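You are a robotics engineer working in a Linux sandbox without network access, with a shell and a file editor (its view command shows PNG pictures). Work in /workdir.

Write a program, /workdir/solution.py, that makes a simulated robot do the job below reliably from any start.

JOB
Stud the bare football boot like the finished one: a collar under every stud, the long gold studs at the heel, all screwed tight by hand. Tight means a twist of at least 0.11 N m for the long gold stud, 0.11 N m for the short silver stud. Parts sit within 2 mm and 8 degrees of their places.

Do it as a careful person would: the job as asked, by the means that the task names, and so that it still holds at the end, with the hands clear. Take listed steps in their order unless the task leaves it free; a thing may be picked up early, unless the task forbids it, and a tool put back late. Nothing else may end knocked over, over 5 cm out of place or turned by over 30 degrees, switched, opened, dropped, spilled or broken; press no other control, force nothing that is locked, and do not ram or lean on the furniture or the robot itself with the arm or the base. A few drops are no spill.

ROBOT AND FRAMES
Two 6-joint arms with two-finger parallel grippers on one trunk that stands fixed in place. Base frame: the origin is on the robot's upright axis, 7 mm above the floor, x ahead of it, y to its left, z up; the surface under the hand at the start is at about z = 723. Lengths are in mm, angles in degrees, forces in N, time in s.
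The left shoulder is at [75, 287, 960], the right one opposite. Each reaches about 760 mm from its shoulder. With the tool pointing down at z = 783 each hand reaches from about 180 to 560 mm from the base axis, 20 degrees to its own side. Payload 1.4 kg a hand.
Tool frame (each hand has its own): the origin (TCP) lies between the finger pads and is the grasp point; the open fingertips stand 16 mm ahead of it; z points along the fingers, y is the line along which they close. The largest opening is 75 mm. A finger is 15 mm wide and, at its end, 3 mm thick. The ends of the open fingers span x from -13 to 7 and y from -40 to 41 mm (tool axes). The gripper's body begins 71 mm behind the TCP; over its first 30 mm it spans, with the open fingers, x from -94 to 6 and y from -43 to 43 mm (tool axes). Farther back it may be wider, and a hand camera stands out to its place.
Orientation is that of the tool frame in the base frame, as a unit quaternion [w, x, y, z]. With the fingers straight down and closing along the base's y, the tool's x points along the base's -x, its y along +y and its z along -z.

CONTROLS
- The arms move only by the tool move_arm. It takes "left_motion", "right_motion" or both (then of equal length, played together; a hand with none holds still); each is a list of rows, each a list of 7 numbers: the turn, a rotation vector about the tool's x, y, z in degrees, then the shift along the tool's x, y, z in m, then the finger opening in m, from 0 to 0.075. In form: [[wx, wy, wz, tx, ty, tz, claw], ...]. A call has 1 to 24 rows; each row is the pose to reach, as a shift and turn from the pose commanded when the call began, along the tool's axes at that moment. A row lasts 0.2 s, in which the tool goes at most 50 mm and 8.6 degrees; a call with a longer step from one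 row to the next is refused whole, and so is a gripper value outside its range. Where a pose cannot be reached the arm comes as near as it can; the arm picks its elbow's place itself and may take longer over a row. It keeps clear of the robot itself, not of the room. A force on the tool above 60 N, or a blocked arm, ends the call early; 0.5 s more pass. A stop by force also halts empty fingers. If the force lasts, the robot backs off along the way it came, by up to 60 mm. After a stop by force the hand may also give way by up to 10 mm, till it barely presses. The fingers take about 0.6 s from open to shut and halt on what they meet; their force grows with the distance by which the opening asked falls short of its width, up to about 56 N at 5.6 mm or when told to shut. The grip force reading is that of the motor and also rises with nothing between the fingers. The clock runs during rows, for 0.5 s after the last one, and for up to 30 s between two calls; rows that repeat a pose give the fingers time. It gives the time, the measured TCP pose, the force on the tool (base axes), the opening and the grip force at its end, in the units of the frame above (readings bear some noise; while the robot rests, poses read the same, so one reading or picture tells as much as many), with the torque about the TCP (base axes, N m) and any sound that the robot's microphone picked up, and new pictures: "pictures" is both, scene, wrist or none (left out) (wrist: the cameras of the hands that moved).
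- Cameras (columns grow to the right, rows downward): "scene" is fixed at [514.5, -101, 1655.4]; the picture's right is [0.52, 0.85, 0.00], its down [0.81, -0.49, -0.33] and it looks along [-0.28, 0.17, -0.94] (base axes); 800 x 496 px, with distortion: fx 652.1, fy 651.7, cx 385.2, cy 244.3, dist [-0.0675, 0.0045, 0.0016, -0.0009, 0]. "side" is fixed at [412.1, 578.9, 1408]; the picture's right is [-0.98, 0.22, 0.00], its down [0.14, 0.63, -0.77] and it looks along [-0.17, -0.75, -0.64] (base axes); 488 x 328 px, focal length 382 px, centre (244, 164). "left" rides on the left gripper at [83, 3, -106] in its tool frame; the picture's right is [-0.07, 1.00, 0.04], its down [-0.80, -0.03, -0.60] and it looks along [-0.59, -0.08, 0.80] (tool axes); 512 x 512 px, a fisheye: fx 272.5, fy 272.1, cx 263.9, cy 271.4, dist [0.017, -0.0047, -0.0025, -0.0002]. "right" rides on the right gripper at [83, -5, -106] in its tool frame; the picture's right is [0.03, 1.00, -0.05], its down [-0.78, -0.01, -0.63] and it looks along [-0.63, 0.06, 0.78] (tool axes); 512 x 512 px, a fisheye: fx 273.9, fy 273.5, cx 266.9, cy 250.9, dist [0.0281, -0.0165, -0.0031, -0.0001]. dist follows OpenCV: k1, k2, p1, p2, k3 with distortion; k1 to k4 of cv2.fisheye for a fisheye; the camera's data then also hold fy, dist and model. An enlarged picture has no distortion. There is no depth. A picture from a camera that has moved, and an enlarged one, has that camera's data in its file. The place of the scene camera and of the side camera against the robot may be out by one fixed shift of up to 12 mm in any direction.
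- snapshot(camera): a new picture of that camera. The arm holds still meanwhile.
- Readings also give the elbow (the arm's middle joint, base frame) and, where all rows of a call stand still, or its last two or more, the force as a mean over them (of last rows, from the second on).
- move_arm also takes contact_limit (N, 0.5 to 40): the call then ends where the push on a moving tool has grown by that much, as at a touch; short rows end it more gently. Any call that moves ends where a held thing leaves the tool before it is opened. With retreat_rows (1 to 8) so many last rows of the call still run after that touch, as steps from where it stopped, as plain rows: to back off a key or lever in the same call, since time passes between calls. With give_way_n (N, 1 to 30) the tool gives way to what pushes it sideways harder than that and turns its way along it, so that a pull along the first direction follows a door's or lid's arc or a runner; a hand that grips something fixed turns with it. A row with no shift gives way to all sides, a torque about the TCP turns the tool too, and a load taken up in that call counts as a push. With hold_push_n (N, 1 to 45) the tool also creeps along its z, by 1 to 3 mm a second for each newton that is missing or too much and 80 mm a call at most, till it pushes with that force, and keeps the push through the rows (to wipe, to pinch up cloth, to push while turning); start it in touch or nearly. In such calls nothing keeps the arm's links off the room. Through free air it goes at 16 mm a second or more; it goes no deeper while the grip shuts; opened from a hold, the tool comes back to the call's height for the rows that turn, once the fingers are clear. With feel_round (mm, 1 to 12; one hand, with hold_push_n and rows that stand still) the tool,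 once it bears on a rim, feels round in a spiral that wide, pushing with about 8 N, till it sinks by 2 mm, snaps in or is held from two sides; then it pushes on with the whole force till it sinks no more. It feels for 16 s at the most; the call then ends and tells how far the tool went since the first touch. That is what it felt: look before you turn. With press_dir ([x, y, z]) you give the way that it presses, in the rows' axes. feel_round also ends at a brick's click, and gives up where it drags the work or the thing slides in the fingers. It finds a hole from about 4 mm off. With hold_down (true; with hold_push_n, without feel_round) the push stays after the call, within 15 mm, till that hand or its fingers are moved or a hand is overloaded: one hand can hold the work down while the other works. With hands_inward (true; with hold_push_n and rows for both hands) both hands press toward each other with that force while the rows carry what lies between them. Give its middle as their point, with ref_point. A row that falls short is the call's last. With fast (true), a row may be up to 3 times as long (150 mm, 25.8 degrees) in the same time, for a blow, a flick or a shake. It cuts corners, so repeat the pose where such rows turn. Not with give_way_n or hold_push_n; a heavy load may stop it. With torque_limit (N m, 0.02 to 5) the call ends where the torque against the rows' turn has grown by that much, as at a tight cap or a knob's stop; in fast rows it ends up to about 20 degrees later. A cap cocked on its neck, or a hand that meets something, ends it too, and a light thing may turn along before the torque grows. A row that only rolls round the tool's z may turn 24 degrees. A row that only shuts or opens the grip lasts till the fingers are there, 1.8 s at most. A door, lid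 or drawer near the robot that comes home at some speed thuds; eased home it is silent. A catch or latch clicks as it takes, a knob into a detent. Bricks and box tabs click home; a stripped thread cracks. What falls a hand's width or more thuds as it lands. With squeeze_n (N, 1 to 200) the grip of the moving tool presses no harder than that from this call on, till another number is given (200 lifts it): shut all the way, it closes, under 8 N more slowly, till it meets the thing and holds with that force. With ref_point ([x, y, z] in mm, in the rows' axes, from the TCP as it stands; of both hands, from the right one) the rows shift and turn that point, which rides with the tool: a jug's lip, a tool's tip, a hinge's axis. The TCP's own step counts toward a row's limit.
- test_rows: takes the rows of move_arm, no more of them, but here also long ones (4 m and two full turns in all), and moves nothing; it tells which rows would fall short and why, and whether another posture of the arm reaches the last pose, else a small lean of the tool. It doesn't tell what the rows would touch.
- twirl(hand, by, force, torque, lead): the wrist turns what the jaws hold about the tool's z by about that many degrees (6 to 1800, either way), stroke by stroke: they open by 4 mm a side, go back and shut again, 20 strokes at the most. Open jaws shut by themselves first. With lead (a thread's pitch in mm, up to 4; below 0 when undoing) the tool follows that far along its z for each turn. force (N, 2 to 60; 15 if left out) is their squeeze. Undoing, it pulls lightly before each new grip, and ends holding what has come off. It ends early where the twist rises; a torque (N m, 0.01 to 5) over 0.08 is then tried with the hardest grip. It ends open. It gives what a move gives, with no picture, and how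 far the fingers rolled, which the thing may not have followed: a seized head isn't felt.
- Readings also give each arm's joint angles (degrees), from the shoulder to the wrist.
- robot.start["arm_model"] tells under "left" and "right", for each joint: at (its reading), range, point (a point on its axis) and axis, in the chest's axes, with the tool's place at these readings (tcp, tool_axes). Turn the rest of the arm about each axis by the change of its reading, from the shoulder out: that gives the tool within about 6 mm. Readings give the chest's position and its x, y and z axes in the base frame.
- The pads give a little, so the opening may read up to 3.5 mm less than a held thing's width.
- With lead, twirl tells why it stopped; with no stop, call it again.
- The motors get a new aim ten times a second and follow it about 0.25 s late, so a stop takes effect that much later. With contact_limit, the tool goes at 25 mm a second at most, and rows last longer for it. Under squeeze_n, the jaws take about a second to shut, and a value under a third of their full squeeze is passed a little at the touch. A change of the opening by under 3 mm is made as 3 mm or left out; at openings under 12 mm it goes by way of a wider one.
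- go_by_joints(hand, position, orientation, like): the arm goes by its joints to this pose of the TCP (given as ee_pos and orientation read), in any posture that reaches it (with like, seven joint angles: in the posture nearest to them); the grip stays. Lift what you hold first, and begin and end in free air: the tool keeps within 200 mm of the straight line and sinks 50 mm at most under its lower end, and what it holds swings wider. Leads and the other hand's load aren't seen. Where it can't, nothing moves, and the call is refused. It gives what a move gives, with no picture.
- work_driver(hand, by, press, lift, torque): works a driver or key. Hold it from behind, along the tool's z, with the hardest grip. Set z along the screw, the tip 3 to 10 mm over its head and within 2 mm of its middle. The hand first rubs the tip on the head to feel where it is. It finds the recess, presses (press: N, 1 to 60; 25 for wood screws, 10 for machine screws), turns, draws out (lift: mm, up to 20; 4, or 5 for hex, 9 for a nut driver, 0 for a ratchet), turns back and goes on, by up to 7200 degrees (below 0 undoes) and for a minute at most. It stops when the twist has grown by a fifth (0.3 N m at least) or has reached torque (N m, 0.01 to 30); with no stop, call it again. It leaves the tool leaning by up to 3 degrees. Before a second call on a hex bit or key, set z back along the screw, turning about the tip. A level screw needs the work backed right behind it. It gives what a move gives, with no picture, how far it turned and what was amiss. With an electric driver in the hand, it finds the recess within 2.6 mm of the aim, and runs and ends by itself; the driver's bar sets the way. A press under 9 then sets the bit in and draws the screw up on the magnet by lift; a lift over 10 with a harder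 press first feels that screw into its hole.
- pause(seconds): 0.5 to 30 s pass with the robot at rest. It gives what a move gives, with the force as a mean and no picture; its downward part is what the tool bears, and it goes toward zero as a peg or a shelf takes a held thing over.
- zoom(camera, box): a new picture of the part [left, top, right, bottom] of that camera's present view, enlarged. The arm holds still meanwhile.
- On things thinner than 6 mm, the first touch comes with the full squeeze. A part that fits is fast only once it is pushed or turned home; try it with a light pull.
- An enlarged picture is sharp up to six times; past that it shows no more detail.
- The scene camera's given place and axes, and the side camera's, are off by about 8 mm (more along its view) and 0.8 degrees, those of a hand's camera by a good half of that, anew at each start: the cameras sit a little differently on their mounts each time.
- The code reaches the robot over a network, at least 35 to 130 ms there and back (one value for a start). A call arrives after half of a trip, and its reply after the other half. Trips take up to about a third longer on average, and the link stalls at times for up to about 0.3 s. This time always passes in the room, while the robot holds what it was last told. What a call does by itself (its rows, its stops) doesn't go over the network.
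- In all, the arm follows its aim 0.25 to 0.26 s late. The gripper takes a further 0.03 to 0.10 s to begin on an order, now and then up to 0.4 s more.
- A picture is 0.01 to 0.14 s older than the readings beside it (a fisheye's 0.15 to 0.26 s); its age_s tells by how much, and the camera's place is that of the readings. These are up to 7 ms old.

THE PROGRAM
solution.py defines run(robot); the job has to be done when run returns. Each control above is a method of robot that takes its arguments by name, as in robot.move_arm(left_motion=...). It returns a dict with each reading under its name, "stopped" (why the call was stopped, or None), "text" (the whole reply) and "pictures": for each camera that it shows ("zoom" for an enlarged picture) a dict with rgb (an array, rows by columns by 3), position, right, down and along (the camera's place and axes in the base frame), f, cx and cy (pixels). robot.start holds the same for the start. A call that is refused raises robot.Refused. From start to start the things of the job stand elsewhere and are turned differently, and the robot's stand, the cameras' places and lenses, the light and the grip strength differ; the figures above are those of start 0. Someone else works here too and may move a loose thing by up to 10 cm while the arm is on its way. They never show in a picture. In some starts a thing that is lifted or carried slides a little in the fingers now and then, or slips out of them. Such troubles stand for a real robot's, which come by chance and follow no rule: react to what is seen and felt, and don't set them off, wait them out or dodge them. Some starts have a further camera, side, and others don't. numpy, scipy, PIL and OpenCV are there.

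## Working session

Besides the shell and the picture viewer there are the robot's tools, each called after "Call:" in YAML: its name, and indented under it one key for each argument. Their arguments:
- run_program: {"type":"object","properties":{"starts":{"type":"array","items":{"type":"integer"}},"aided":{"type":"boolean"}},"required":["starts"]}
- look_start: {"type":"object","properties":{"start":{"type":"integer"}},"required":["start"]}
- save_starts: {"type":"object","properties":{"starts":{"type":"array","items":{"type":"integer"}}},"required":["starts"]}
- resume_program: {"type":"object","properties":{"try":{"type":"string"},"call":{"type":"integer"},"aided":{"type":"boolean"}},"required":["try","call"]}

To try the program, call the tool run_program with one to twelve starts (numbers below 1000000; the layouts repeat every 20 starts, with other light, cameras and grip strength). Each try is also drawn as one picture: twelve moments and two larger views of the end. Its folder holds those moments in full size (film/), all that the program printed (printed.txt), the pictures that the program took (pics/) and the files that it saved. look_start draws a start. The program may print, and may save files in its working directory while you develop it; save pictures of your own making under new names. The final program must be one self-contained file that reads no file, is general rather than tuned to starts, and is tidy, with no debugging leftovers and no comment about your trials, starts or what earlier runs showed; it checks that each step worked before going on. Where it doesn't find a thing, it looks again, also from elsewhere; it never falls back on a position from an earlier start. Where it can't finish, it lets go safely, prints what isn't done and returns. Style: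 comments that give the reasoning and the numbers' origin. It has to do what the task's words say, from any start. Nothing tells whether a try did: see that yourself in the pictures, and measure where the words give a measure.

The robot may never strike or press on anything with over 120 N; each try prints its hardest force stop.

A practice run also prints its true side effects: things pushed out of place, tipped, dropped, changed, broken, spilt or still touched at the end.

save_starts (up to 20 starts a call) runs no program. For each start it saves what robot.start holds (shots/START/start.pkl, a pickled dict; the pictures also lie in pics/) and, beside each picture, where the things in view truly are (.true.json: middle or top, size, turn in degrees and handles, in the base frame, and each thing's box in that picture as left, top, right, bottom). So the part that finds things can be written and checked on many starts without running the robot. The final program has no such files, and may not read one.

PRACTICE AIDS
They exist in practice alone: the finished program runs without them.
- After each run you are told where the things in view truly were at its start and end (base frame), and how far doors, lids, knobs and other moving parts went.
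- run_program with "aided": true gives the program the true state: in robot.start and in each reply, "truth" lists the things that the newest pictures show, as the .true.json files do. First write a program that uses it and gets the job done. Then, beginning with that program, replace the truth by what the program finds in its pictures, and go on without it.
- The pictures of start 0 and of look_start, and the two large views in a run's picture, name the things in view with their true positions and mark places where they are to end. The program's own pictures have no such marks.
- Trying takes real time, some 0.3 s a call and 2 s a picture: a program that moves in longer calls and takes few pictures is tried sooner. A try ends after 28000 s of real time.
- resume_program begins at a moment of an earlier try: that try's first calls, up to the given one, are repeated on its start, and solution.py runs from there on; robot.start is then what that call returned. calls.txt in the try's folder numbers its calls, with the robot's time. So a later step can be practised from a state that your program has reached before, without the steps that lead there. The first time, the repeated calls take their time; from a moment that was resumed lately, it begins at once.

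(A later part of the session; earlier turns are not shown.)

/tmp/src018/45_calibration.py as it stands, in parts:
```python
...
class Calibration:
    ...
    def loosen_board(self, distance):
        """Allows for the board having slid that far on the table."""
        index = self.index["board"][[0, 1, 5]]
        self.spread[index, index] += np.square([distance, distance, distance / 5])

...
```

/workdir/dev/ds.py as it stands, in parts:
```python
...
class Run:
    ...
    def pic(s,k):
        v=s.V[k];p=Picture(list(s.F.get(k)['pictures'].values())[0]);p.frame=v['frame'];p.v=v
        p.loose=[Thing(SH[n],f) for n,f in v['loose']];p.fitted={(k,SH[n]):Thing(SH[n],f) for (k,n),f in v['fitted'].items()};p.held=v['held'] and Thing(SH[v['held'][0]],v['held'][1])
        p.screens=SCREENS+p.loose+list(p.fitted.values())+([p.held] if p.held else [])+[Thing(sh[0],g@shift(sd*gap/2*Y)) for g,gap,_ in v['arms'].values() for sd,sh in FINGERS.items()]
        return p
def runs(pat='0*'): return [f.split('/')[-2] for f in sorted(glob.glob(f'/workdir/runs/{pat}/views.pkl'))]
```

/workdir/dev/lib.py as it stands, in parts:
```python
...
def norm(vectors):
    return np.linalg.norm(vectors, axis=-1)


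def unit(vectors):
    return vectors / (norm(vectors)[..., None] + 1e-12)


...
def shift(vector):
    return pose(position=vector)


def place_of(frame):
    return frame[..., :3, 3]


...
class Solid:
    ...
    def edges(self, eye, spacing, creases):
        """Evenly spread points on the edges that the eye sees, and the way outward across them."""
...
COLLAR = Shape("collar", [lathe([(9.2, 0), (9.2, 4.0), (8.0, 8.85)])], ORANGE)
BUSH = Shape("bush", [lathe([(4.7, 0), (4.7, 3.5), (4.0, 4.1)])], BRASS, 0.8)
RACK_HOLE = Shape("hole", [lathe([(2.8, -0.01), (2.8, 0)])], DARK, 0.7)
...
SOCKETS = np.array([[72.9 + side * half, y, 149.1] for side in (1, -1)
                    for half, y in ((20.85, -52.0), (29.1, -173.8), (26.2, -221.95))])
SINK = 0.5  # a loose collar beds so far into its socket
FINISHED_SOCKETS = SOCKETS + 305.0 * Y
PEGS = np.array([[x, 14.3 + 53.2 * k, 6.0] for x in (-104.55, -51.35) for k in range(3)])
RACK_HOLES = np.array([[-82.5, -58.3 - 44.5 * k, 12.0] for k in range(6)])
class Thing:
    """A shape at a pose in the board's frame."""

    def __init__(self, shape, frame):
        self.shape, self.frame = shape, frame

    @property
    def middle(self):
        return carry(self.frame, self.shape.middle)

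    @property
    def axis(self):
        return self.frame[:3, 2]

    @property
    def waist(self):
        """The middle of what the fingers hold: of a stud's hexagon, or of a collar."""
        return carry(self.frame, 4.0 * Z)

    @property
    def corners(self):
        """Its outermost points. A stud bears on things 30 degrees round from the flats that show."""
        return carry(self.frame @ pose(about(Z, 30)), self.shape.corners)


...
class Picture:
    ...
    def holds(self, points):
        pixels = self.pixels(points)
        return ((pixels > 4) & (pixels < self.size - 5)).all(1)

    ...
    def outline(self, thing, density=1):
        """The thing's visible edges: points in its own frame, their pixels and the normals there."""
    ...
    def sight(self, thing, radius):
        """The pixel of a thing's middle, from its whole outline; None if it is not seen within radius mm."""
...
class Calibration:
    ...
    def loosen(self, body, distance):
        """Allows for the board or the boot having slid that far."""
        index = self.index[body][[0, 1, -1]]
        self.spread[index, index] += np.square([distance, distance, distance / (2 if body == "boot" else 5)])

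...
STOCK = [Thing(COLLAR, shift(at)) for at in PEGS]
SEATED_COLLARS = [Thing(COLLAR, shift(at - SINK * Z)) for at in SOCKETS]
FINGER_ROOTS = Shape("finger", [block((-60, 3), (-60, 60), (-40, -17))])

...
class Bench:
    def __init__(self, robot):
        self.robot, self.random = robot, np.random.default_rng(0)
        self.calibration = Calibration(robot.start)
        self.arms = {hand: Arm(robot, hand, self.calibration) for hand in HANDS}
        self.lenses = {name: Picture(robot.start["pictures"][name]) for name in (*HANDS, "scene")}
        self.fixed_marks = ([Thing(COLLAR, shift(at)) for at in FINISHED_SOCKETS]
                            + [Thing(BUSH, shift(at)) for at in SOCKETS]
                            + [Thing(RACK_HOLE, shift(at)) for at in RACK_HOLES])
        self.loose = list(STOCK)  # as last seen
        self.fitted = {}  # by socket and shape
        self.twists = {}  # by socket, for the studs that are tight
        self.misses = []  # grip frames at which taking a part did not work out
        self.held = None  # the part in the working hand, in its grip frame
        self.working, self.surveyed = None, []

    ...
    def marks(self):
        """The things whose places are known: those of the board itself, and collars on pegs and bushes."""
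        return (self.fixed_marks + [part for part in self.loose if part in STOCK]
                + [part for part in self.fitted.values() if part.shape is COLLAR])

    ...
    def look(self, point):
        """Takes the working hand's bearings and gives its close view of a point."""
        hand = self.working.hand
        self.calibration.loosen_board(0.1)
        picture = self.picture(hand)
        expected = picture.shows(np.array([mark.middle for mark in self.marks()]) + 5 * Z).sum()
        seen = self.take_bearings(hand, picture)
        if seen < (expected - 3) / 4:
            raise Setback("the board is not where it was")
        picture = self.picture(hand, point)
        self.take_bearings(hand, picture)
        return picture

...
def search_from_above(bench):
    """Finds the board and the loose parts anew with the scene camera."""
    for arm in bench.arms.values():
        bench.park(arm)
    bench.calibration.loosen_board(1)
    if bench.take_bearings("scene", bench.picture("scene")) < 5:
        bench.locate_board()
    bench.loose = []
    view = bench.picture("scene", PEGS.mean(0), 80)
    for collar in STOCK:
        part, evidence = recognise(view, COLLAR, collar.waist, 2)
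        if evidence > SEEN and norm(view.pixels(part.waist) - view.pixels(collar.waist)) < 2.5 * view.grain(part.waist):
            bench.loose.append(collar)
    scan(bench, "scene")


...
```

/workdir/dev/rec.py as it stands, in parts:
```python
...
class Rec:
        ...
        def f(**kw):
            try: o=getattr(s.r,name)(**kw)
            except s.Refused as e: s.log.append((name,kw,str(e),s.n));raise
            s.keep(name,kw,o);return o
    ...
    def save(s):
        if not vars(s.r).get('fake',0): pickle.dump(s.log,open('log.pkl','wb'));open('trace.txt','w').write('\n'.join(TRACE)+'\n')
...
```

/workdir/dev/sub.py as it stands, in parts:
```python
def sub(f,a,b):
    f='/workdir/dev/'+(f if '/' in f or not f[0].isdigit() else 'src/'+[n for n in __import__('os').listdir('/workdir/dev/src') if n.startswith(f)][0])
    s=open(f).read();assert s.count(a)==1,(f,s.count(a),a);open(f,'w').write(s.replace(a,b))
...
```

```bash
cd /workdir && cat dev/src/80_* dev/src/85_*
```

```text
# ---------------------------------------------------------------------------------------------
# Planning. The sole is too high and too far off for a hand that points straight down, so the
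# hand leans, and holds parts with the corner of its pads. Its "hold" is the tilt that it has
# while the part is upright. A stud that lies is taken from its head's side with the fingers
# swung back, which gives a hold of 90 degrees more than the tilt.
# ---------------------------------------------------------------------------------------------

BITE = 3.1  # the pads' corner reaches past the waist, to 0.9 mm short of what the part is set on
PAD_WIDTH = 13.5
OPEN = 30  # leaves 6 mm beside a collar, and as much between a finger and the next socket's
HOLDS = {0: (42, 36, 48, 52, 30, 56), 90: (58, 54, 63, 68, 72)}  # for each stance, the best first

Grasp = namedtuple("Grasp", "cost arm part grip gap direct")


def stance(part):
    """0 for a part that is upright, 90 for one that lies and 180 for one that is upside down."""
    return 90 * round(np.degrees(np.arccos(np.clip(part.axis[2], -1, 1))) / 90)


def hold_of(held):
    return np.degrees(np.arctan2(-held.axis[0], -held.axis[2]))


def as_held(part, grip):
    """The part in the grip frame, once the pads have centred and squared it."""
    ahead = level_axes(grip)[:, 0]
    axis = np.copysign(1, part.axis @ ahead) * ahead if stance(part) == 90 else part.axis
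    axis = unit(axis @ axes_of(grip) * [1, 0, 1])
    held = Thing(part.shape, pose(np.c_[Y, np.cross(axis, Y), axis]))
    return Thing(part.shape, shift(carry(inverse(grip), part.waist) * [1, 0, 1] - held.waist) @ held.frame)


def grips_on(part, yaws, tilts):
    """Grip frames that have a resting part's waist well inside the pads."""
    lying = stance(part) == 90
    # How far the fingertips reach down past the waist: beside a part that lies, nearly to the floor.
    depth = (HEX_FLATS / 2 - 0.5 if lying else BITE) + (2 if lying and part.shape is COLLAR else 0)
    rise, slope = depth if lying else 1, np.tan(np.radians(np.maximum(tilts, 1)))
    back = np.where(tilts < 0, BITE + 0.4, (np.minimum(rise / slope, PAD_WIDTH) - rise * slope) / 2)
    up = PAD_WIDTH * np.sin(np.radians(np.maximum(-tilts, 0))) - depth
    return pose(attitude(yaws, tilts), part.waist - back[:, None] * (about(Z, yaws) @ X) + np.outer(up, Z))


def swing(bench, arm, socket, grip):
    """The longest run of poses, 10 degrees apart and clockwise, that a grip frame which heads along X
    can take round a socket."""
    centre = SOCKETS[socket]
    grips = pose(about(Z, bench.heading(arm, centre) + np.arange(130, -131, -10)), centre) @ shift(-centre) @ grip
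    ignoring = [bench.held, bench.fitted.get((socket, STUDS[socket]))]
    free = bench.space(arm, OPEN, ignoring).access(grips, spare=1) > 0
    runs = np.split(np.arange(len(free)), np.nonzero(np.diff(free))[0] + 1)
    return grips[max((run for run in runs if free[run[0]]), key=len, default=[])]


def set_on(socket, shape):
    """A part as it stands on a socket before any turn."""
    return Thing(shape, shift(SOCKETS[socket] + (0 if shape is COLLAR else BUSH.top + THREAD_LENGTH) * Z))


def can_set(bench, arm, socket, shape, hold):
    """Whether the arm can set a part on the socket with that hold; a stud it must also turn by 60 degrees."""
    grip = pose(attitude(0, hold), set_on(socket, shape).waist - BITE * Z)
    return len(swing(bench, arm, socket, grip)) >= (4 if shape is COLLAR else 8)


def best_grasp(bench, arm, part, holds, like=None):
    """The arm's best way to take a part, or None. It is direct if it gives one of the holds."""
    lying = stance(part) == 90
    tilts = [*np.subtract(HOLDS[90], 90), 0, 8, 15, 30, 44] if lying else [*HOLDS[0], 15, 0]
    # Hard by the rack, the hand may have to move ahead or aside till the part is only just inside its pads.
    offsets = ([0, -2, 2, -4, 4, -7, 7], [0, -2, 2]) if lying else ([0], [0])
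    turns, tilts, ahead, aside = grid(np.arange(0, 360, 10), tilts, *offsets)
    yaws = turns + lying * yaw_of(part.axis)
    sides = about(Z, yaws) @ Y
    grips = shift(ahead[:, None] * np.cross(sides, Z) + aside[:, None] * sides) @ grips_on(part, yaws, tilts)
    across, _, inward = -carry(inverse(grips) @ part.frame, np.outer([4, part.shape.top - 4], Z)).T
    inside = (ahead == 0) | (np.min([across, inward, PAD_WIDTH - across], 0) > 1.8).any(0)
    direct = (np.isin(tilts + stance(part), holds) & (turns * lying == 0) & (ahead == 0) & (aside == 0)
              & (abs(part.axis[2]) * lying < 0.1))
    makeshift = (100 + 25 * lying * np.abs(np.sin(np.radians(turns))) + np.abs(tilts - (10 if lying else 44)) / 3
                 + 2 * np.abs(ahead) + np.abs(aside))
    cost = np.where(direct, np.abs(tilts + stance(part) - HOLDS[90 * lying][0]), np.where(inside, makeshift, np.inf))
    cost += np.abs((yaws + 180 - bench.heading(arm, part.waist)) % 360 - 180) / 20
    for miss in bench.misses:
        cost += 40 * (norm(step_between(miss, grips)) < 15)
    if like is not None:
        cost -= 8 * (norm(step_between(like, grips)[:, 3:]) < 6)
    # The fingers open by 7 mm a side more than the part is wide, or by less where it is cramped.
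    gaps = np.array([21, 25, 29, 33, 41])
    spare = gaps[:, None] / 2 - np.abs(sides @ (part.corners - part.waist).T - aside[:, None]).max(1)
    costs = cost + np.interp(spare, [1.8, 3.2, 7, 10], [30, 12, 0, 0], np.inf, np.inf)
    best = Grasp(np.inf, *[None] * 5)
    for low, high in itertools.pairwise((-np.inf, 10, 50, 108, 120, 135, 150, 170, np.inf)):
        for gap, cost in zip(gaps, costs):
            tried = np.nonzero((cost >= low) & (cost < min(high, best.cost)))[0]
            for k, room in zip(tried, bench.space(arm, gap, [part]).access(grips[tried]) if len(tried) else []):
                total = cost[k] + 6 * max(2.8 - room, 0)
                if room and total < best.cost:
                    best = Grasp(total, arm, part, grips[k], gap, direct[k])
    return best if best.arm else None


def choose_grasp(bench, arms, parts, socket, like=None):
    """The best way to take one of the parts, or None. Changing arms is only worth it for a direct grasp."""
    found = []
    for rank, arm in enumerate(arms):
        holds = [hold for pose_ in {stance(part) for part in parts} for hold in HOLDS.get(pose_, ())
                 if can_set(bench, arm, socket, parts[0].shape, hold)]
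        grasps = [best_grasp(bench, arm, part, holds, like) for part in parts]
        found += [(grasp.cost + 50 * rank, grasp) for grasp in grasps if grasp]
        if any(cost < 50 for cost, _ in found):
            break
    return min(found, key=lambda pair: pair[0])[1] if found else None


def clear_spots(bench):
    """Places on the board and the table, 25 mm from any edge and 40 mm from any other part."""
    xs, ys = grid(np.arange(-175, -20, 28.0), np.arange(-380, 221, 40.0))
    spots = np.c_[xs, ys, np.full(len(xs), -1.0)]
    beyond = np.abs(spots[:, :2]) - BOARD[3:5] - BOARD[6]
    spots[:, 2] = np.where(beyond.max(1) > 0, TABLE_Z, 0)
    others = np.array([*PEGS, *(part.waist for part in bench.loose)])
    return spots[(np.abs(beyond.max(1)) > 20) & (distances(spots, RACK[None])[:, 0] > 20)
                 & (norm(spots[:, None] - others).min(1) > 40)]


def resting_place(bench, socket):
    """The grip frame at which to put the held part down, if possible so that a direct grasp can follow."""
    arm, held = bench.working, bench.held
    # A stud would topple if it were stood on its thread. The last 15 degrees a part may drop by itself.
    tilts = (hold_of(held) - np.array([90, -90, 0] if held.shape is COLLAR else [90, -90]) + 180) % 360 - 180
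    tilt = np.clip(tilts[np.abs(tilts - 10).argmin()], -38, 48)
    part = Thing(held.shape, pose(attitude(0, tilt)) @ held.frame)
    height = 0.5 - min(part.corners[:, 2].min(), PAD_WIDTH * np.sin(np.radians(min(tilt, 0))))
    spots = clear_spots(bench)
    index, yaws = grid(np.arange(len(spots)), np.arange(0, 360, 20))
    moves = pose(about(Z, yaws), spots[index] + height * Z)
    moves = moves[bench.space(arm, arm.gap + 14, [held]).access(moves @ pose(attitude(0, tilt))) > 2.4]
    if not len(moves):
        raise Setback(f"there is no place to put the {held.shape.name} down")
    merit = np.zeros(len(moves))
    for taker in (arm, bench.other(arm)):
        holds = [hold for hold in HOLDS[stance(part)] if can_set(bench, taker, socket, held.shape, hold)]
        for rank, hold in enumerate(holds):
            grip = grips_on(part, np.array([yaw_of(part.axis) * stance(part) / 90]), np.array([hold - stance(part)]))
            space = bench.space(taker, OPEN + 8, [held])  # with room for the part to land a little off
            merit = np.maximum(merit, (space.access(moves @ grip, spare=6) > 2.4) * (1000 - 100 * rank))
            if merit.any():
                break
        if merit.any():
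            break
    #P P('  resting', hold_of(held), tilt, len(moves), (merit > 0).sum(), taker.hand, holds)
    return moves[(merit - norm(place_of(moves) - place_of(arm.grip))).argmax()] @ pose(attitude(0, tilt))


def best_stroke(bench, arm, socket):
    """The grip frames of the widest stroke round a stud. Its flats come round every 60 degrees, and
    the closing pads make up for 10 that are missing."""
    strokes = []
    for hold in (42, 48, 36, 54, 60):
        grips = swing(bench, arm, socket, pose(attitude(0, hold), SOCKETS[socket] + (COLLAR.top + 2.7) * Z))
        count = max(count for count in (0, 6, 7, 12, 13, 18, 19) if count <= len(grips))
        strokes.append(grips[(len(grips) - count) // 2:][:count])
    return max(strokes, key=lambda stroke: len(stroke) // 6)


# ---------------------------------------------------------------------------------------------
# Taking parts up and putting them down
# ---------------------------------------------------------------------------------------------

CARRYING_SQUEEZE = 24  # N


def gripping(arm, shape):
    """Whether the fingers have closed on such a part across its axis. The pads give by 1 to 2 mm."""
    return 14 < arm.gap < 19 if shape is COLLAR else HEX_FLATS - 2.2 < arm.gap < HEX_CORNERS + 0.5


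def examine(bench, part):
    """Looks closely at a loose part and gives it as it is now."""
    seen, evidence = recognise(bench.look(part.waist), part.shape, part.waist, 8)
    #P P('  examine', part.shape.name, evidence, seen.waist - part.waist, part.axis, seen.axis)
    if evidence < SEEN:
        raise Setback(f"a {part.shape.name} is no longer where it was seen")
    if part in STOCK and norm(seen.waist - part.waist) < 2.5:
        return part
    bench.loose[bench.loose.index(part)] = seen
    return seen


def close_in(bench, grasp, socket):
    """Goes over the part and looks at it, till the grasp planned for what it sees is the one at hand.
    Gives None if this hand cannot get at it after all."""
    for _ in range(4):
        #P P(' grasp', grasp.arm.hand, grasp.part.shape.name, grasp.part.waist, 'cost', grasp.cost, 'gap', grasp.gap, 'yaw', yaw_of(level_axes(grasp.grip)[:, 0]), 'tilt', np.degrees(np.arcsin(-grasp.grip[2, 0])), grasp.direct)
        bench.approach(grasp.grip, [grasp.part], grasp.gap)
        earlier, part = grasp, examine(bench, grasp.part)
        grasp = choose_grasp(bench, [grasp.arm], [part], socket, like=earlier.grip)
        if not grasp and norm(part.waist - earlier.part.waist) < 2:
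            return earlier._replace(part=part, direct=False)
        if not grasp or norm(step_between(earlier.grip, grasp.grip)) < 9:
            return grasp
    raise Setback(f"it is not clear how a {grasp.part.shape.name} lies")


def come_down(bench, grip, point):
    """Takes the hand the last way to a grip frame, lining it up before its fingertips pass a part."""
    arm, axes = bench.working, level_axes(grip)
    halfway = shift(15 * unit(place_of(arm.grip) - place_of(grip))) @ grip
    arm.glide(halfway)
    bench.look(point)
    arm.settle(halfway, [1.5, 1, 2, 3, 3, 3], axes)
    arm.glide(shift(2.5 * Z) @ grip, 0.15)
    bench.look(point)
    # Once the fingertips touch the floor they stick, so they are lined up just above it.
    arm.settle(shift(1.8 * Z) @ grip, [0.5, 0.8, 0.8, 2, 2, 3], axes, tries=8)
    if arm.settle(grip, [0.9, 1.2, 0.55, 2, 2, 3], axes, tries=5) > 3.5:
        raise Setback("the fingers did not get down to their place")


def pick_up(bench, grasp):
    arm, part = grasp.arm, grasp.part
    bench.misses.append(grasp.grip)
    come_down(bench, grasp.grip, part.waist)
    arm.set_fingers(0, CARRYING_SQUEEZE)
    #P P('  closed', arm.gap, arm.reply[arm.hand + '_grip_force'], step_between(grasp.grip, arm.grip))
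    if arm.gap < 4 or (grasp.direct and not gripping(arm, part.shape)):
        arm.set_fingers(grasp.gap)
        raise Setback(f"the fingers did not get hold of a {part.shape.name}")
    bench.misses.pop()
    bench.loose.remove(part)
    bench.held = as_held(part, arm.grip)
    if stance(part) == 0:
        arm.glide(shift((THREAD_LENGTH + 3) * Z) @ arm.grip, 0.15)  # straight off its peg or out of its hole
    bench.withdraw(arm)


def check_grip(bench):
    if bench.working.gap < 4:
        name, bench.held = bench.held.shape.name, None
        raise Setback(f"a {name} slipped out of the fingers")


def see_held(bench):
    """Takes the hand's bearings and measures how the part sits in the fingers, where it may have slid
    or swung. Gives the picture."""
    check_grip(bench)
    arm, picture = bench.working, bench.look(place_of(bench.carried.frame))
    part, side = bench.carried, arm.grip[:3, 1]
    ahead = unit(np.cross(side, np.cross(part.waist - place_of(picture.frame), side)))
    axes, fits = np.c_[ahead, side, np.cross(ahead, side)], []
    # The pads bear on a stud's flats or on its corners. A swing has to explain the picture clearly
    # better than none, since an outline looks much the same from above and from below.
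    for swings, trust in (([0], 1), ([8, 16, 26, 38], 0.85), ([-8, -16, -26, -38], 0.85)):
        swing, spin = grid(swings, [0] if part.shape is COLLAR else [0, 30])
        frames = pose(about(side, swing), part.waist) @ shift(-part.waist) @ part.frame @ pose(about(Z, spin))
        _, guess, moved = picture.best_match([Thing(part.shape, frame) for frame in frames], 6)
        fit = picture.fit(picture.slid(guess, moved, ahead), [1, 0.5, 1, 1, 1 if trust == 1 else 4, 3], axes)
        fits.append((trust * picture.evidence(fit), fit))
    seen = max(fits, key=lambda pair: pair[0])[1]
    #P P('    held', np.array([f[0] for f in fits]), (step_between(part.frame @ shift(4 * Z), seen.frame @ shift(4 * Z)).reshape(2, 3) @ axes).ravel()[:5], 'gap', arm.gap)
    if picture.evidence(seen) < SEEN or not gripping(arm, part.shape):
        raise Setback(f"the {part.shape.name} no longer sits well in the fingers")
    bench.held = Thing(part.shape, inverse(arm.grip) @ seen.frame)
    return picture


def set_aside(bench, socket):
    """Puts the held part down where it is easier to take."""
    check_grip(bench)
    arm, grip = bench.working, resting_place(bench, socket)
    #P P(' aside', place_of(grip), yaw_of(level_axes(grip)[:, 0]))
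    bench.approach(grip, [bench.held])
    check_grip(bench)
    arm.glide(shift(4 * Z) @ grip, 0.25)
    bench.look(bench.carried.waist)
    arm.settle(grip, [4, 4, 0.6, 3, 3, 3], tries=6)
    bench.loose.append(bench.carried)
    bench.held = None
    arm.set_fingers(arm.gap + 14)
    bench.withdraw(arm)


def fetch(bench, socket, shape):
    """Ends with a part of that kind in a hand that can set it on the socket."""
    for _ in range(6):
        if not any(part.shape is shape for part in bench.loose):
            search_by_hand(bench, shape)
        parts = [part for part in bench.loose if part.shape is shape]
        if not parts:
            raise Setback(f"no loose {shape.name} is to be seen")
        grasp = choose_grasp(bench, [bench.working, bench.other(bench.working)], parts, socket)
        if not grasp:
            raise Setback(f"no hand can get at a {shape.name}")
        known = grasp.arm in bench.surveyed  # if not, the plan is made anew with the arm as it truly is
        bench.take_up(grasp.arm)
        grasp = known and close_in(bench, grasp, socket)
        if grasp:
            pick_up(bench, grasp)
            if grasp.direct:
                return
            set_aside(bench, socket)
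    raise Setback(f"no {shape.name} could be taken the right way round")
```

```bash
cd /workdir && cat dev/src/90_* dev/src/95_*; cat dev/rec.py dev/sub.py dev/ds.py dev/build.py
```

```text
# ---------------------------------------------------------------------------------------------
# Fitting collars and studs
# ---------------------------------------------------------------------------------------------

LEAD = 0.8  # mm a turn, as on any M5 thread
SEAT = COLLAR.top - SINK  # how high over its socket a tight stud's hexagon lies
TIGHT = 0.16  # N m: the 0.11 that is asked for, and twice the scatter of the reading
BRISK = 1.35  # the pace at which a stroke takes nearly the 8.6 degrees that a row allows
OFFSETS = (0, 0.8, -0.8, 1.6, -1.6)  # tried along the line of sight, where the camera is least sure


def see_fitted(picture, socket, shape, height):
    """The part as it shows on a socket at about that height; None if it is not there or not upright."""
    at = SOCKETS[socket] + height * Z
    ahead = unit((at - place_of(picture.frame)) * [1, 1, 0])
    spins = [0] if shape is COLLAR else range(0, 60, 6)
    _, guess, moved = picture.best_match([Thing(shape, pose(about(Z, spin), at)) for spin in spins], 5)
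    part = picture.fit(picture.slid(guess, moved, ahead), [0.1, 0.5, 1, 4, 2, 10], np.c_[ahead, np.cross(Z, ahead), Z])
    #P A = np.c_[ahead, np.cross(Z, ahead), Z]; free = picture.fit(part, [2, .5, 1, 1, 1, 3], A)
    #P P('    fitted', shape.name[:6], picture.evidence(part), (place_of(part.frame) - SOCKETS[socket]) @ A, np.degrees(part.axis @ A)[:2], 'free', (place_of(free.frame) - SOCKETS[socket]) @ A)
    off = norm((place_of(part.frame) - at)[:2])
    return part if picture.evidence(part) > SEEN / 2 and off < 2 and part.axis[2] > np.cos(np.radians(8)) else None


def height_of(part, socket):
    return (place_of(part.frame) - SOCKETS[socket])[2]


def bring(bench, socket, count):
    """Takes the held part near its socket. Gives so many grip frames, going round clockwise, in which
    its lower end is on the bush."""
    held = bench.held
    grip = pose(attitude(0, hold_of(held)))
    grip = shift(SOCKETS[socket] + BUSH.top * Z - carry(grip @ held.frame, held.shape.bottom * Z)) @ grip
    grips = swing(bench, bench.working, socket, grip)
    #P P(' bring', socket, held.shape.name, 'hold', hold_of(held), 'run', len(grips), 'corner', place_of(grip) - SOCKETS[socket])
    if len(grips) < count:
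        raise Setback(f"the {held.shape.name} cannot be brought to its socket the way it is held")
    grips = grips[(len(grips) - count) // 2:][:count]
    bench.approach(grips[0], [held])
    return grips


def lower_onto(bench, socket, grip, offset):
    """Lines the held part up over the bush, by eye, and lets it down. The shoulder alone makes
    that move: joints that stay stuck cannot spoil the aim."""
    arm, shape, (ahead, side, _) = bench.working, bench.held.shape, level_axes(grip).T
    top, hover = SOCKETS[socket] + BUSH.top * Z + offset * ahead, 4 if shape is COLLAR else 7
    sinking = arm.slopes(carry(bench.held.frame, shape.bottom * Z), arm.path(grip))[:3, 1]
    up = -unit(sinking)
    axes = np.c_[unit(np.cross(side, up)), unit(np.cross(up, np.cross(side, up))), up]
    for look in range(7):
        picture = see_held(bench)
        end = bench.held.frame @ shift(shape.bottom * Z)
        goal = pose(attitude(yaw_of(ahead), hold_of(bench.held)) @ axes_of(end), top + hover * up)
        off = (place_of(arm.grip @ end) - top) @ axes
        #P P('   off', off)
        if norm(step_between(arm.grip @ end, goal)) > 5:
            arm.glide(shift(up) @ goal @ inverse(end), 0.25)
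        elif norm(off[:2]) > 0.2 + 0.06 * look:
            arm.settle(goal, [0.2, 0.2, 2, 2, 2, 5], axes, end)
        else:
            break
    if shape is not COLLAR and not see_fitted(picture, socket, COLLAR, 0):
        del bench.fitted[socket, COLLAR]
        raise Setback("a collar is gone from its socket")
    drop = (place_of(arm.grip @ end) - top) @ up + 3 + (BUSH.top if shape is COLLAR else 0)
    arm.follow([arm.angles + np.eye(6)[1] * drop / norm(sinking)], 0.1, press=0)
    #P P('   down', (place_of(arm.grip @ end) - top) @ level_axes(grip))
    check_grip(bench)


def fit_collar(bench, socket):
    arm, (grip,) = bench.working, bring(bench, socket, 1)
    for offset in OFFSETS:
        lower_onto(bench, socket, grip, offset)
        if height_of(bench.carried, socket) < BUSH.top / 2:
            break
        arm.glide(shift(8 * Z) @ arm.grip, 0.2)
    else:
        raise Setback("a collar does not go over its bush")
    bench.held, collar = None, SEATED_COLLARS[socket]
    bench.fitted[socket, COLLAR] = collar
    arm.relax()
    arm.set_fingers(OPEN)
    seen = see_fitted(bench.look(collar.waist), socket, COLLAR, 0)
    if not seen or abs(height_of(seen, socket)) > 1.5:
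        del bench.fitted[socket, COLLAR]
        raise Setback("a collar did not stay on its socket")


def comes_off(bench, socket):
    """A light pull on a gripped stud: the soft arm makes a few newtons of an aim that lies 8 mm higher."""
    arm, before = bench.working, bench.working.grip
    arm.glide(shift(8 * Z) @ before, 0.15, press=0)
    #P P('   pull', step_between(before, arm.grip), arm.gap)
    if step_between(before, arm.grip)[2] < 4:
        arm.relax()
        return False
    bench.held = as_held(bench.fitted.pop((socket, STUDS[socket])), before)
    return True


def start_thread(bench, socket):
    """Stands the held stud on its bush and turns it, pressing lightly, till the thread has caught."""
    arm, shape, grips = bench.working, bench.held.shape, bring(bench, socket, 7)
    for offset in OFFSETS:
        lower_onto(bench, socket, grips[0], offset)
        # From here on the stud may be fast, and whatever goes wrong, the hand must let go before it leaves.
        bench.fitted[socket, shape], bench.held = bench.carried, None
        tip = carry(bench.fitted[socket, shape].frame, shape.bottom * Z)
        #P g = arm.grip
        arm.follow(arm.path(pose(about(Z, -10.0 * np.arange(1, 7)), tip) @ shift(-tip) @ arm.grip), press=3)
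        #P P('   turned', carry(arm.grip @ inverse(g), tip) - SOCKETS[socket] - BUSH.top * Z, arm.gap)
        if not comes_off(bench, socket):
            return
    raise Setback(f"the thread of a {shape.name} does not catch")


def fit_part(bench, socket, shape):
    """Puts the held part on its socket. One that is lost on the way may have dropped there, straight
    or askew; it is then taken up again for the next try."""
    try:
        (fit_collar if shape is COLLAR else start_thread)(bench, socket)
    except Setback as trouble:
        #P P('  trouble', trouble)
        arm, part = bench.working, set_on(socket, shape)
        if (socket, shape) not in bench.fitted and (arm.gap < 4 or not bench.held):
            bench.held = None
            bench.loose.append(part)
            arm.set_fingers(OPEN)
            grasp = best_grasp(bench, arm, part, HOLDS[0])
            if grasp:
                bench.approach(grasp.grip, [part], grasp.gap)
                if has_its_colour(bench.look(part.waist), part):
                    pick_up(bench, grasp)
        raise trouble


def tighten(arm, stroke):
    """Turns the gripped stud in steps of 5 degrees till it stands fast and its corners force the jaws
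    apart. Gives the greatest twist on it, or None if it ran free. Joint friction shows in the torque,
    so the readings taken while it runs free are the zero."""
    path, closed, twist = arm.path(stroke), arm.gap, 0
    for before, after in zip(path, path[1:]):
        arm.sides = np.sign(after - before)
        for angles in ((before + after) / 2, after):
            arm.send([arm.leading(angles)])
            reading = arm.reply[arm.hand + "_moment"][2]
            twist, closed = max(twist, reading - np.median(arm.idle_twists)), min(closed, arm.gap)
            #P TW.append((reading, round(arm.gap, 1)))
            if arm.gap > closed + 0.55 or twist > 2 * TIGHT:
                return twist
            arm.idle_twists.append(reading)
    return None


def screw_down(bench, socket):
    """Runs a started stud down stroke by stroke, and tightens it."""
    arm, shape, stroke = bench.working, STUDS[socket], best_stroke(bench, bench.working, socket)
    if not len(stroke):
        arm = bench.other(arm)
        bench.take_up(arm)
        stroke = best_stroke(bench, arm, socket)
    if not len(stroke):
        raise Setback(f"no hand can turn a {shape.name}")
    stud, lead = bench.fitted[socket, shape], LEAD * (len(stroke) // 6) / 6
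    #P P(' stroke', len(stroke), np.degrees(np.arcsin(-stroke[0][2, 0])), yaw_of(level_axes(stroke[0])[:, 0]))
    if norm(place_of(arm.grip) - stud.waist) > 12:
        bench.approach(stroke[0], [stud], OPEN)
        come_down(bench, stroke[0], stud.waist)
    height, unseen, squeeze = height_of(stud, socket), 0, 35
    for count in range(int(8 / lead)):
        arm.set_fingers(OPEN)
        nearest = norm(step_between(arm.grip, stroke)).argmin()
        arm.follow(arm.path(shift(np.outer(np.minimum(np.arange(nearest, -1, -1), 2), Z)) @ stroke[nearest::-1]), BRISK)
        stalled = False
        if count == 0 or unseen > np.clip(height - SEAT - 0.5, 0, 1):
            stud = see_fitted(bench.look(SOCKETS[socket] + (height + 4) * Z), socket, shape, height)
            stalled = not stud or (unseen > 0.5 and height_of(stud, socket) > height + 0.6 * unseen)
            if stud:
                bench.fitted[socket, shape], height = stud, height_of(stud, socket)
            unseen = 0
        running = height - SEAT > lead and not stalled
        arm.settle(stroke[0], np.array([1, 0.8, 1, 2, 2, 3]) * (1.6 if running else 1), level_axes(stroke[0]))
        arm.set_fingers(0, 12 if running else squeeze)
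        #P P('   closed', arm.gap, 'height', height, running, arm.reply['time'])
        if not gripping(arm, shape):
            del bench.fitted[socket, shape]
            raise Setback(f"a {shape.name} is not on its socket")
        if stalled and comes_off(bench, socket):
            raise Setback(f"the thread of a {shape.name} has not caught")
        if running:
            arm.follow(arm.path(stroke[1:]), BRISK, press=1)
            #P P('   ran', step_between(stroke[-1], arm.grip), arm.gap, arm.reply[arm.hand + '_moment'][2])
            height, unseen = height - lead, unseen + lead
            continue
        twist = tighten(arm, stroke)
        #P P('   tighten', twist, TW[-8:], len(TW), np.median(arm.idle_twists)); TW.clear()
        if twist is not None and twist < TIGHT:
            squeeze = 55
        elif twist is not None:
            arm.set_fingers(OPEN)
            stud = see_fitted(bench.look(SOCKETS[socket] + (SEAT + 4) * Z), socket, shape, SEAT)
            if not stud or abs(height_of(stud, socket) - SEAT) > 1:
                raise Setback(f"a {shape.name} stands fast, but not on its collar")
            bench.fitted[socket, shape], bench.twists[socket] = stud, twist
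            return
    raise Setback(f"a {shape.name} does not get tight")


# ---------------------------------------------------------------------------------------------
# The job
# ---------------------------------------------------------------------------------------------

NAMES = [f"{row} {place}" for row in ("far", "near") for place in ("heel", "middle", "toe")]
PATIENCE = 6  # setbacks at one step before it is left undone


def take_stock(bench):
    """Gets the hands out of the way and finds the board and the loose parts."""
    arm = bench.working or bench.arms["right"]
    if arm.gap < 4:
        bench.held = None
    if not bench.held and arm.opening == 0:
        arm.set_fingers(OPEN)
    bench.take_up(arm)
    search_from_above(bench)


def do_step(bench, socket, shape, setbacks):
    if (socket, shape) not in bench.fitted:
        if bench.held and (bench.held.shape is not shape or setbacks % 2 == 0):
            set_aside(bench, socket)  # the same hold has failed twice, so the part is taken afresh
        if not bench.held:
            fetch(bench, socket, shape)
        fit_part(bench, socket, shape)
    if shape is not COLLAR:
        screw_down(bench, socket)
        print(f"{NAMES[socket]}: {shape.name} on its collar, twisted with {bench.twists[socket]:.2f} N m")


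def steps_left(bench):
    """Collars before studs, and far sockets first, so that the hand need not reach over a stud."""
    order = np.argsort(-norm(SOCKETS - bench.shoulder(bench.arms["right"])))
    return ([(socket, COLLAR) for socket in order if (socket, COLLAR) not in bench.fitted]
            + [(socket, STUDS[socket]) for socket in order if socket not in bench.twists])


def do_job(bench):
    setbacks, up_to_date = Counter(), False
    while True:
        steps = [(socket, shape) for socket, shape in steps_left(bench)
                 if setbacks[socket, shape] < PATIENCE and (shape is COLLAR or (socket, COLLAR) in bench.fitted)]
        if not steps:
            return
        try:
            #P P('STEP', steps[0][0], steps[0][1].name, 'time', bench.arms['right'].reply['time'])
            if not up_to_date:
                take_stock(bench)
            do_step(bench, *steps[0], setbacks[steps[0]])
            up_to_date = True
        except (Setback, bench.robot.Refused) as trouble:
            print(f"{NAMES[steps[0][0]]}: {trouble}")
            #P P('SETBACK', trouble); LIMIT(sum(setbacks.values()))
            setbacks[steps[0]] += 1
            up_to_date = False


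def stand_clear(bench):
    """Puts down what is still held, lets go and folds the arms."""
    arm = bench.working
    try:
        if bench.held and arm.gap > 4:
            set_aside(bench, 0)
        arm.set_fingers(OPEN)
        bench.park(arm)
    except (Setback, bench.robot.Refused) as trouble:
        print(f"The {arm.hand} hand is not back at rest: {trouble}")


def run(robot):
    bench = Bench(robot)
    try:
        bench.begin()
        do_job(bench)
    except (Setback, robot.Refused) as trouble:
        print(trouble)
    if bench.working:
        stand_clear(bench)
    undone = [f"{NAMES[socket]} {shape.name}" for socket, shape in steps_left(bench)]
    print("Not done: " + ", ".join(undone) if undone else "All six studs are on their collars and tight.")
import pickle, traceback
np.set_printoptions(precision=2,suppress=True,linewidth=170)
class Rec:
    def __init__(s,r): s.r=r;s.start=r.start;s.Refused=r.Refused;s.log=[];s.n=0;s.keep('start',{},r.start)
    def keep(s,name,kw,o):
        d=dict(o);d['pictures']={k:{a:b for a,b in p.items() if a!='rgb'} for k,p in (o.get('pictures') or {}).items()}
        s.log.append((name,kw,d,s.n));s.n+=bool(d['pictures'])
    def __getattr__(s,name):
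        def f(**kw):
            try: o=getattr(s.r,name)(**kw)
            except s.Refused as e: s.log.append((name,kw,str(e),s.n));raise
            s.keep(name,kw,o);return o
        return f
    def save(s):
        if not vars(s.r).get('fake',0): pickle.dump(s.log,open('log.pkl','wb'));open('trace.txt','w').write('\n'.join(TRACE)+'\n')
TRACE=[];TW=[];MAXSET=7
def LIMIT(n):
    if n>=MAXSET: raise RuntimeError('too many setbacks')
def P(*a):
    t='[%d] '%(len(REC.log)-1)+' '.join('%.2f'%x if isinstance(x,(float,np.floating)) else str(x) for x in a);TRACE.append(t)
    if vars(REC.r).get('fake',0)>1: print(t)
def run(robot):
    global REC
    REC=Rec(robot)
    try: main(REC)
    except Exception:
        if vars(robot).get('fake',0): raise
        e=traceback.format_exc();print(e[-40:] if 'too many' in e else e[-600:])
    finally: REC.save()
def sub(f,a,b):
    f='/workdir/dev/'+(f if '/' in f or not f[0].isdigit() else 'src/'+[n for n in __import__('os').listdir('/workdir/dev/src') if n.startswith(f)][0])
    s=open(f).read();assert s.count(a)==1,(f,s.count(a),a);open(f,'w').write(s.replace(a,b))
def cut(f,a,b,new):
    import glob;f=glob.glob(f'/workdir/dev/src/{f}*')[0];s=open(f).read();assert s.count(a)==1,a;i=s.index(a);j=s.index(b,i) if b else len(s);open(f,'w').write(s[:i]+new+s[j:])
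from replay import *
from multiprocessing import Pool
SH={s.name:s for s in (COLLAR,GOLD,SILVER)}
class Run:
    def __init__(s,name):
        s.d='/workdir/runs/'+name;s.V=pickle.load(open(s.d+'/views.pkl','rb'));s.F=Fake(s.d)
        s.T=[(int(l.split(']')[0][1:]),l.split()[1:]) for l in open(s.d+'/trace.txt') if l[0]=='[']
    def calls(s,word): return [(k,w) for k,w in s.T if w[0]==word]
    def pic(s,k):
        v=s.V[k];p=Picture(list(s.F.get(k)['pictures'].values())[0]);p.frame=v['frame'];p.v=v
        p.loose=[Thing(SH[n],f) for n,f in v['loose']];p.fitted={(k,SH[n]):Thing(SH[n],f) for (k,n),f in v['fitted'].items()};p.held=v['held'] and Thing(SH[v['held'][0]],v['held'][1])
        p.screens=SCREENS+p.loose+list(p.fitted.values())+([p.held] if p.held else [])+[Thing(sh[0],g@shift(sd*gap/2*Y)) for g,gap,_ in v['arms'].values() for sd,sh in FINGERS.items()]
        return p
def runs(pat='0*'): return [f.split('/')[-2] for f in sorted(glob.glob(f'/workdir/runs/{pat}/views.pkl'))]
import sys,glob,re
# usage: build.py final -> clean solution.py ; build.py dev [extra files] -> traced solution.py ; build.py lib -> only dev/lib.py
src=''.join(open(f).read() for f in sorted(glob.glob('/workdir/dev/src/*.py')))
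clean=re.sub(r'(?m)^ *#P .*\n','',src).rstrip()+'\n'
open('/workdir/dev/lib.py','w').write(clean)
if sys.argv[1]=='final': open('/workdir/solution.py','w').write(clean)
if sys.argv[1]=='dev':
    dev=re.sub(r'(?m)^( *)#P ',r'\1',src).replace('def run(robot)','def main(robot)')
    open('/workdir/solution.py','w').write(dev+''.join(open(f).read() for f in ['/workdir/dev/rec.py']+sys.argv[2:]))
```

```bash
cd /workdir && cat dev/replay.py dev/mkds.py dev/t7.py dev/t8.py dev/py dev/tr; ls runs | tr '\n' ' '
```

```text
from u2 import *
class End(Exception): pass
class Fake:
    class Refused(Exception): pass
    def __init__(s,d,upto=10**9,fake=1):
        s.d=d;s.log=pickle.load(open(d+'/log.pkl','rb'))[:upto+1];s.k=0;s.fake=fake;s.names=sorted({f.split('_')[0] for f in os.listdir(d+'/pics')},key=int);s.start=s.get(0)
    def get(s,k):
        name,kw,o,n=s.log[k]
        if isinstance(o,str): raise s.Refused(o)
        o=dict(o);o['pictures']={c:dict(p,rgb=cv2.imread(f'{s.d}/pics/{s.names[n]}_{c}.png')[:,:,::-1]) for c,p in o['pictures'].items()};return o
    def __getattr__(s,name):
        def f(**kw):
            s.k+=1
            if s.k>=len(s.log): raise End()
            if s.log[s.k][0]!=name: raise End(f'diverged at {s.k}: {name} vs {s.log[s.k][0]}')
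            return s.get(s.k)
        return f
def replay(d,upto=10**9,fake=1,src=None):
    """runs the program on a recorded try; returns (globals, {function name: locals}) at the point where it stops"""
    g={};exec(compile(open(src or (d+'/solution.py' if os.path.exists(d+'/solution.py') else '/workdir/solution.py')).read(),'sol','exec'),g);L={}
    try: g['run'](Fake(d,upto,fake))
    except Exception as e:
        if not isinstance(e,End): import traceback;traceback.print_exc()
        elif e.args: print(e)
        tb=e.__traceback__
        while tb: L[tb.tb_frame.f_code.co_name]=dict(tb.tb_frame.f_locals);tb=tb.tb_next
    return g,L
def picfile(d,k):
    F=Fake.cache.setdefault(d,None) or Fake(d);Fake.cache[d]=F
    while isinstance(F.log[k][2],str) or not F.log[k][2]['pictures']: k-=1
    return f"{d}/pics/{F.names[F.log[k][3]]}_{list(F.log[k][2]['pictures'])[0]}.png"
Fake.cache={}
def sheet(d,ks,cols=3,size=450,gamma=.75):
    ims=[]
    for k in ks:
        im=cv2.imread(picfile(d,k));f=size/max(im.shape);im=cv2.resize(im,None,fx=f,fy=f,interpolation=cv2.INTER_AREA);o=np.zeros((size,size,3),np.uint8);o[:im.shape[0],:im.shape[1]]=255*(im/255)**gamma
        cv2.putText(o,str(k),(4,16),0,.5,(0,255,255),1);ims.append(o)
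    show(ims,cols)
if __name__=='__main__': sheet('/workdir/runs/'+sys.argv[1],[int(a) for a in sys.argv[4:]],int(sys.argv[2]),int(sys.argv[3]))
# replays runs and stores, per picture, the camera frame and the bench state -> views.pkl
from replay import *
from multiprocessing import Pool
def one(d):
    if os.path.exists(d+'/views.pkl'): return
    g={};exec(compile(open(d+'/solution.py').read(),'sol','exec'),g);V={};F=Fake(d);old=g['Bench'].picture
    T=lambda t:t and (t.shape.name,t.frame)
    def picture(b,name,point=None,radius=0):
        p=old(b,name,point,radius)
        if V: l=V[max(V)];l['frame']=l.pop('p').frame
        V[F.k]=dict(p=p,name=name,point=point,before=p.frame,loose=[T(t) for t in b.loose],fitted={(int(k[0]),k[1].name):t.frame for k,t in b.fitted.items()},held=T(b.carried) if b.held else None,
                    arms={h:(a.grip,a.gap,a.angles) for h,a in b.arms.items()},values=b.calibration.values.copy(),working=b.working and b.working.hand)
        return p
    g['Bench'].picture=picture;g['print']=lambda *a:None
    try: g['run'](F)
    except Exception as e: print(d,repr(e)[:80])
    l=V[max(V)];l['frame']=l.pop('p').frame
    pickle.dump(V,open(d+'/views.pkl','wb'));print(d,len(V),F.k,len(F.log),flush=True)
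if __name__=='__main__': Pool(2).map(one,sys.argv[1:],1)
from u2 import *
from multiprocessing import Pool
class R: pass
def fake(s):
    r=R();r.start=start(s);b=Bench(r);B,sc=board(s);c=b.calibration;c.values[c.index['board']]=B;c.values[c.index['scale']]=sc
    for a in b.arms.values(): a.angles=FOLDED+np.eye(6)[0]*(-35 if a.hand=='left' else 0)
    b.working=b.arms['right'];return b
def one(s):
    b=fake(s);o='%2d'%s;t=time.time()
    for k in range(6):
        o+=' |'
        for h in('right','left'):
            a=b.arms[h];o+=' '+''.join('c' if can_set(b,a,k,COLLAR,x) else '.' for x in (42,48))+''.join('s' if can_set(b,a,k,GOLD,x) else '.' for x in (58,68))+str(len(best_stroke(b,a,k))//6)
    return o+' %.1f'%(time.time()-t)
if __name__=='__main__': print('\n'.join(Pool(2).map(one,range(20))))
from t7 import *
import lib
def studs(s):
    B,sc=board(s);Bi=inverse(nudge(pose(),B));out=[]
    for t in truth(s):
        if not t['name'].endswith('stud'): continue
        sh=GOLD if 'gold' in t['name'] else SILVER;R=about(Z,t['yaw']-90-B[5])@about(Y,t['tilt']);c=carry(Bi,t['centre'])/sc
        p=Thing(sh,pose(R,c-R@sh.middle))
        if t['tilt']==90: p.frame[2,3]=6.05+(0 if c[2]>2 else TABLE_Z)
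        out.append((p,t['centre']))
    return out
def one(s):
    b=fake(s);S=studs(s);b.loose+=[p for p,_ in S];o=''
    for p,c in S+[(p,carry(b.calibration.on_base(pose()),p.waist)) for p in STOCK]:
        g=[best_grasp(b,b.arms[h],p,HOLDS[0]+HOLDS[90]) for h in('right','left')]
        if not any(x and x.cost<125 for x in g): o+='%2d %s %s base %s axis %.0f lean %.0f  %s\n'%(s,p.shape.name[:6],p.waist.round(),np.round(c[:2]),yaw_of(p.axis),np.degrees(np.arccos(p.axis[2])),[x and (round(x.cost),int(x.gap),round((yaw_of(level_axes(x.grip)[:,0])-yaw_of(p.axis))%360),round(np.degrees(np.arcsin(-x.grip[2,0])))) for x in g])
    return o+('' if len(S)==6 else f'{s}: {len(S)} studs\n')
if __name__=='__main__':
    if len(sys.argv)>1: lib.TRUNK[0]=box((-300,float(sys.argv[1])),(-460,460),(0,float(sys.argv[2])))
    print(''.join(Pool(2).map(one,range(20))))
#!/bin/bash
OMP_NUM_THREADS=1 OPENBLAS_NUM_THREADS=1 PYTHONPATH=/workdir/dev:/workdir:$PYTHONPATH exec python3 "$@"
#!/bin/bash
# dev/tr RUN from to [grep-v pattern]
awk -v a=$2 -v b=$3 '{n=substr($1,2)+0; if(n>=a&&n<=b)print}' /workdir/runs/$1/trace.txt | grep -Ev "${4:-^$}" | sed -E 's/ +/ /g; s/\[ /[/g; s/ \]/]/g; s/([ [-])0\./\1./g' | cut -c1-170
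002_start0 003_start0 004_start0 005_start0 006_start0 006_start10 006_start16 006_start2 007_start0 007_start2 007_start9 008_start2 009_start2 010_start2 011_start2 012_start2 013_start12 013_start13 013_start18 013_start3 013_start4 013_start6 014_start2 015_start2 016_start2 017_start2 018_start20 018_start21 018_start22 018_start23 018_start24 018_start25 018_start26 018_start27 018_start28 018_start29 018_start30 018_start31 
```

```bash
cd /workdir && cat > /tmp/e.py <<'EOF'
from sub import *
sub('70','''                            + [Thing(BUSH, shift(at)) for at in SOCKETS]
                            + [Thing(RACK_HOLE, shift(at)) for at in RACK_HOLES])
''','''                            + [Thing(RACK_HOLE, shift(at)) for at in RACK_HOLES])
        self.bushes = [Thing(BUSH, shift(at)) for at in SOCKETS]
''')
sub('70','''SEATED_COLLARS = [Thing(COLLAR, shift(at - SINK * Z)) for at in SOCKETS]
''','')
sub('70','''    @property
    def carried(self):''','''    @property
    def on_boot(self):
        return self.bushes + list(self.fitted.values())

    @property
    def sockets(self):
        return np.array([place_of(bush.frame) for bush in self.bushes])

    @property
    def carried(self):''')
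sub('70','''        return (self.fixed_marks + [part for part in self.loose if part in STOCK]
                + [part for part in self.fitted.values() if part.shape is COLLAR])''','''        return (self.fixed_marks + [part for part in self.loose if part in STOCK]
                + [thing for thing in self.on_boot if thing.shape in (BUSH, COLLAR)])''')
sub('75','loosen_board(1)','loosen("board", 1)')
sub('70','loosen_board(0.1)','loosen("board", 0.1)')
EOF
dev/py /tmp/e.py; python3 dev/build.py lib
cat > /tmp/a1.py <<'EOF'
from ds import *
def one(name):
    r=Run(name);out=[]
    ks=[k for k,v in r.V.items() if v['name']!='scene' and v['point'] is None and k+1 in r.V and r.V[k+1]['point'] is not None][10:]
    for k in ks[::4]:
        p=r.pic(k)
        marks=[Thing(COLLAR,shift(a)) for a in FINISHED_SOCKETS]+[Thing(BUSH,shift(a)) for a in SOCKETS]+[Thing(RACK_HOLE,shift(a)) for a in RACK_HOLES]+[t for t in p.loose if t.shape is COLLAR and norm(PEGS-place_of(t.frame)).min()<.01]+[t for t in p.fitted.values() if t.shape is COLLAR]
        for m in marks:
            if not p.holds(m.middle[None])[0]: continue
            n=len(p.outline(m)[0]);s=p.screens;p.screens=[];n0=len(p.outline(m)[0]);p.screens=s
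            if n<5: continue
            e=m.middle-place_of(p.frame)
            out.append((int(name[-2:]),k,['collar','bush','hole'].index(m.shape.name),m.middle[2]>100 and m.middle[1]<0,n/n0,norm(e),np.degrees(np.arcsin(-unit(e)[2])),np.degrees(np.arccos(unit(e)@p.frame[:3,2])),p.sight(m,3) is not None))
    return out
if __name__=='__main__':
    A=np.array(sum(Pool(2).map(one,runs('018*')),[]),float);np.save('/tmp/marks.npy',A)
    for s in range(3):
        B=A[(A[:,2]==s)&(A[:,4]>.8)]
        print('shape',s)
        for col,edges in((5,[0,130,170,220,280,350,450,900]),(6,[-90,0,5,10,20,30,50,90]),(7,[0,20,30,40,50,90])):
            print('  ',col,' '.join('%d:%.2f(%d)'%(a,B[(B[:,col]>=a)&(B[:,col]<b),8].mean() if ((B[:,col]>=a)&(B[:,col]<b)).any() else 0,((B[:,col]>=a)&(B[:,col]<b)).sum()) for a,b in zip(edges,edges[1:])))
EOF
timeout 560 dev/py /tmp/a1.py
```

```text
shape 0
   5 0:0.90(160) 130:0.99(165) 170:0.90(104) 220:0.60(162) 280:0.70(201) 350:0.88(203) 450:0.78(65)
   6 -90:0.38(253) 0:0.81(16) 5:1.00(73) 10:1.00(221) 20:1.00(122) 30:0.90(233) 50:0.96(142)
   7 0:0.99(212) 20:0.80(222) 30:0.80(223) 40:0.85(207) 50:0.70(185)
shape 1
   5 0:0.95(57) 130:0.99(70) 170:0.65(23) 220:0.75(16) 280:0.79(29) 350:0.99(107) 450:0.81(69)
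   6 -90:0.23(22) 0:1.00(2) 5:0.90(10) 10:0.93(164) 20:0.98(121) 30:0.92(50) 50:1.00(2)
   7 0:0.92(101) 20:0.92(84) 30:0.98(56) 40:1.00(63) 50:0.85(55)
shape 2
   5 0:0.82(62) 130:0.85(107) 170:0.66(132) 220:0.53(152) 280:0.77(159) 350:0.57(140) 450:0.06(64)
   6 -90:0.00(0) 0:0.00(0) 5:0.00(14) 10:0.18(56) 20:0.48(103) 30:0.67(445) 50:0.79(198)
   7 0:0.67(60) 20:0.70(111) 30:0.73(146) 40:0.85(131) 50:0.61(290)
```

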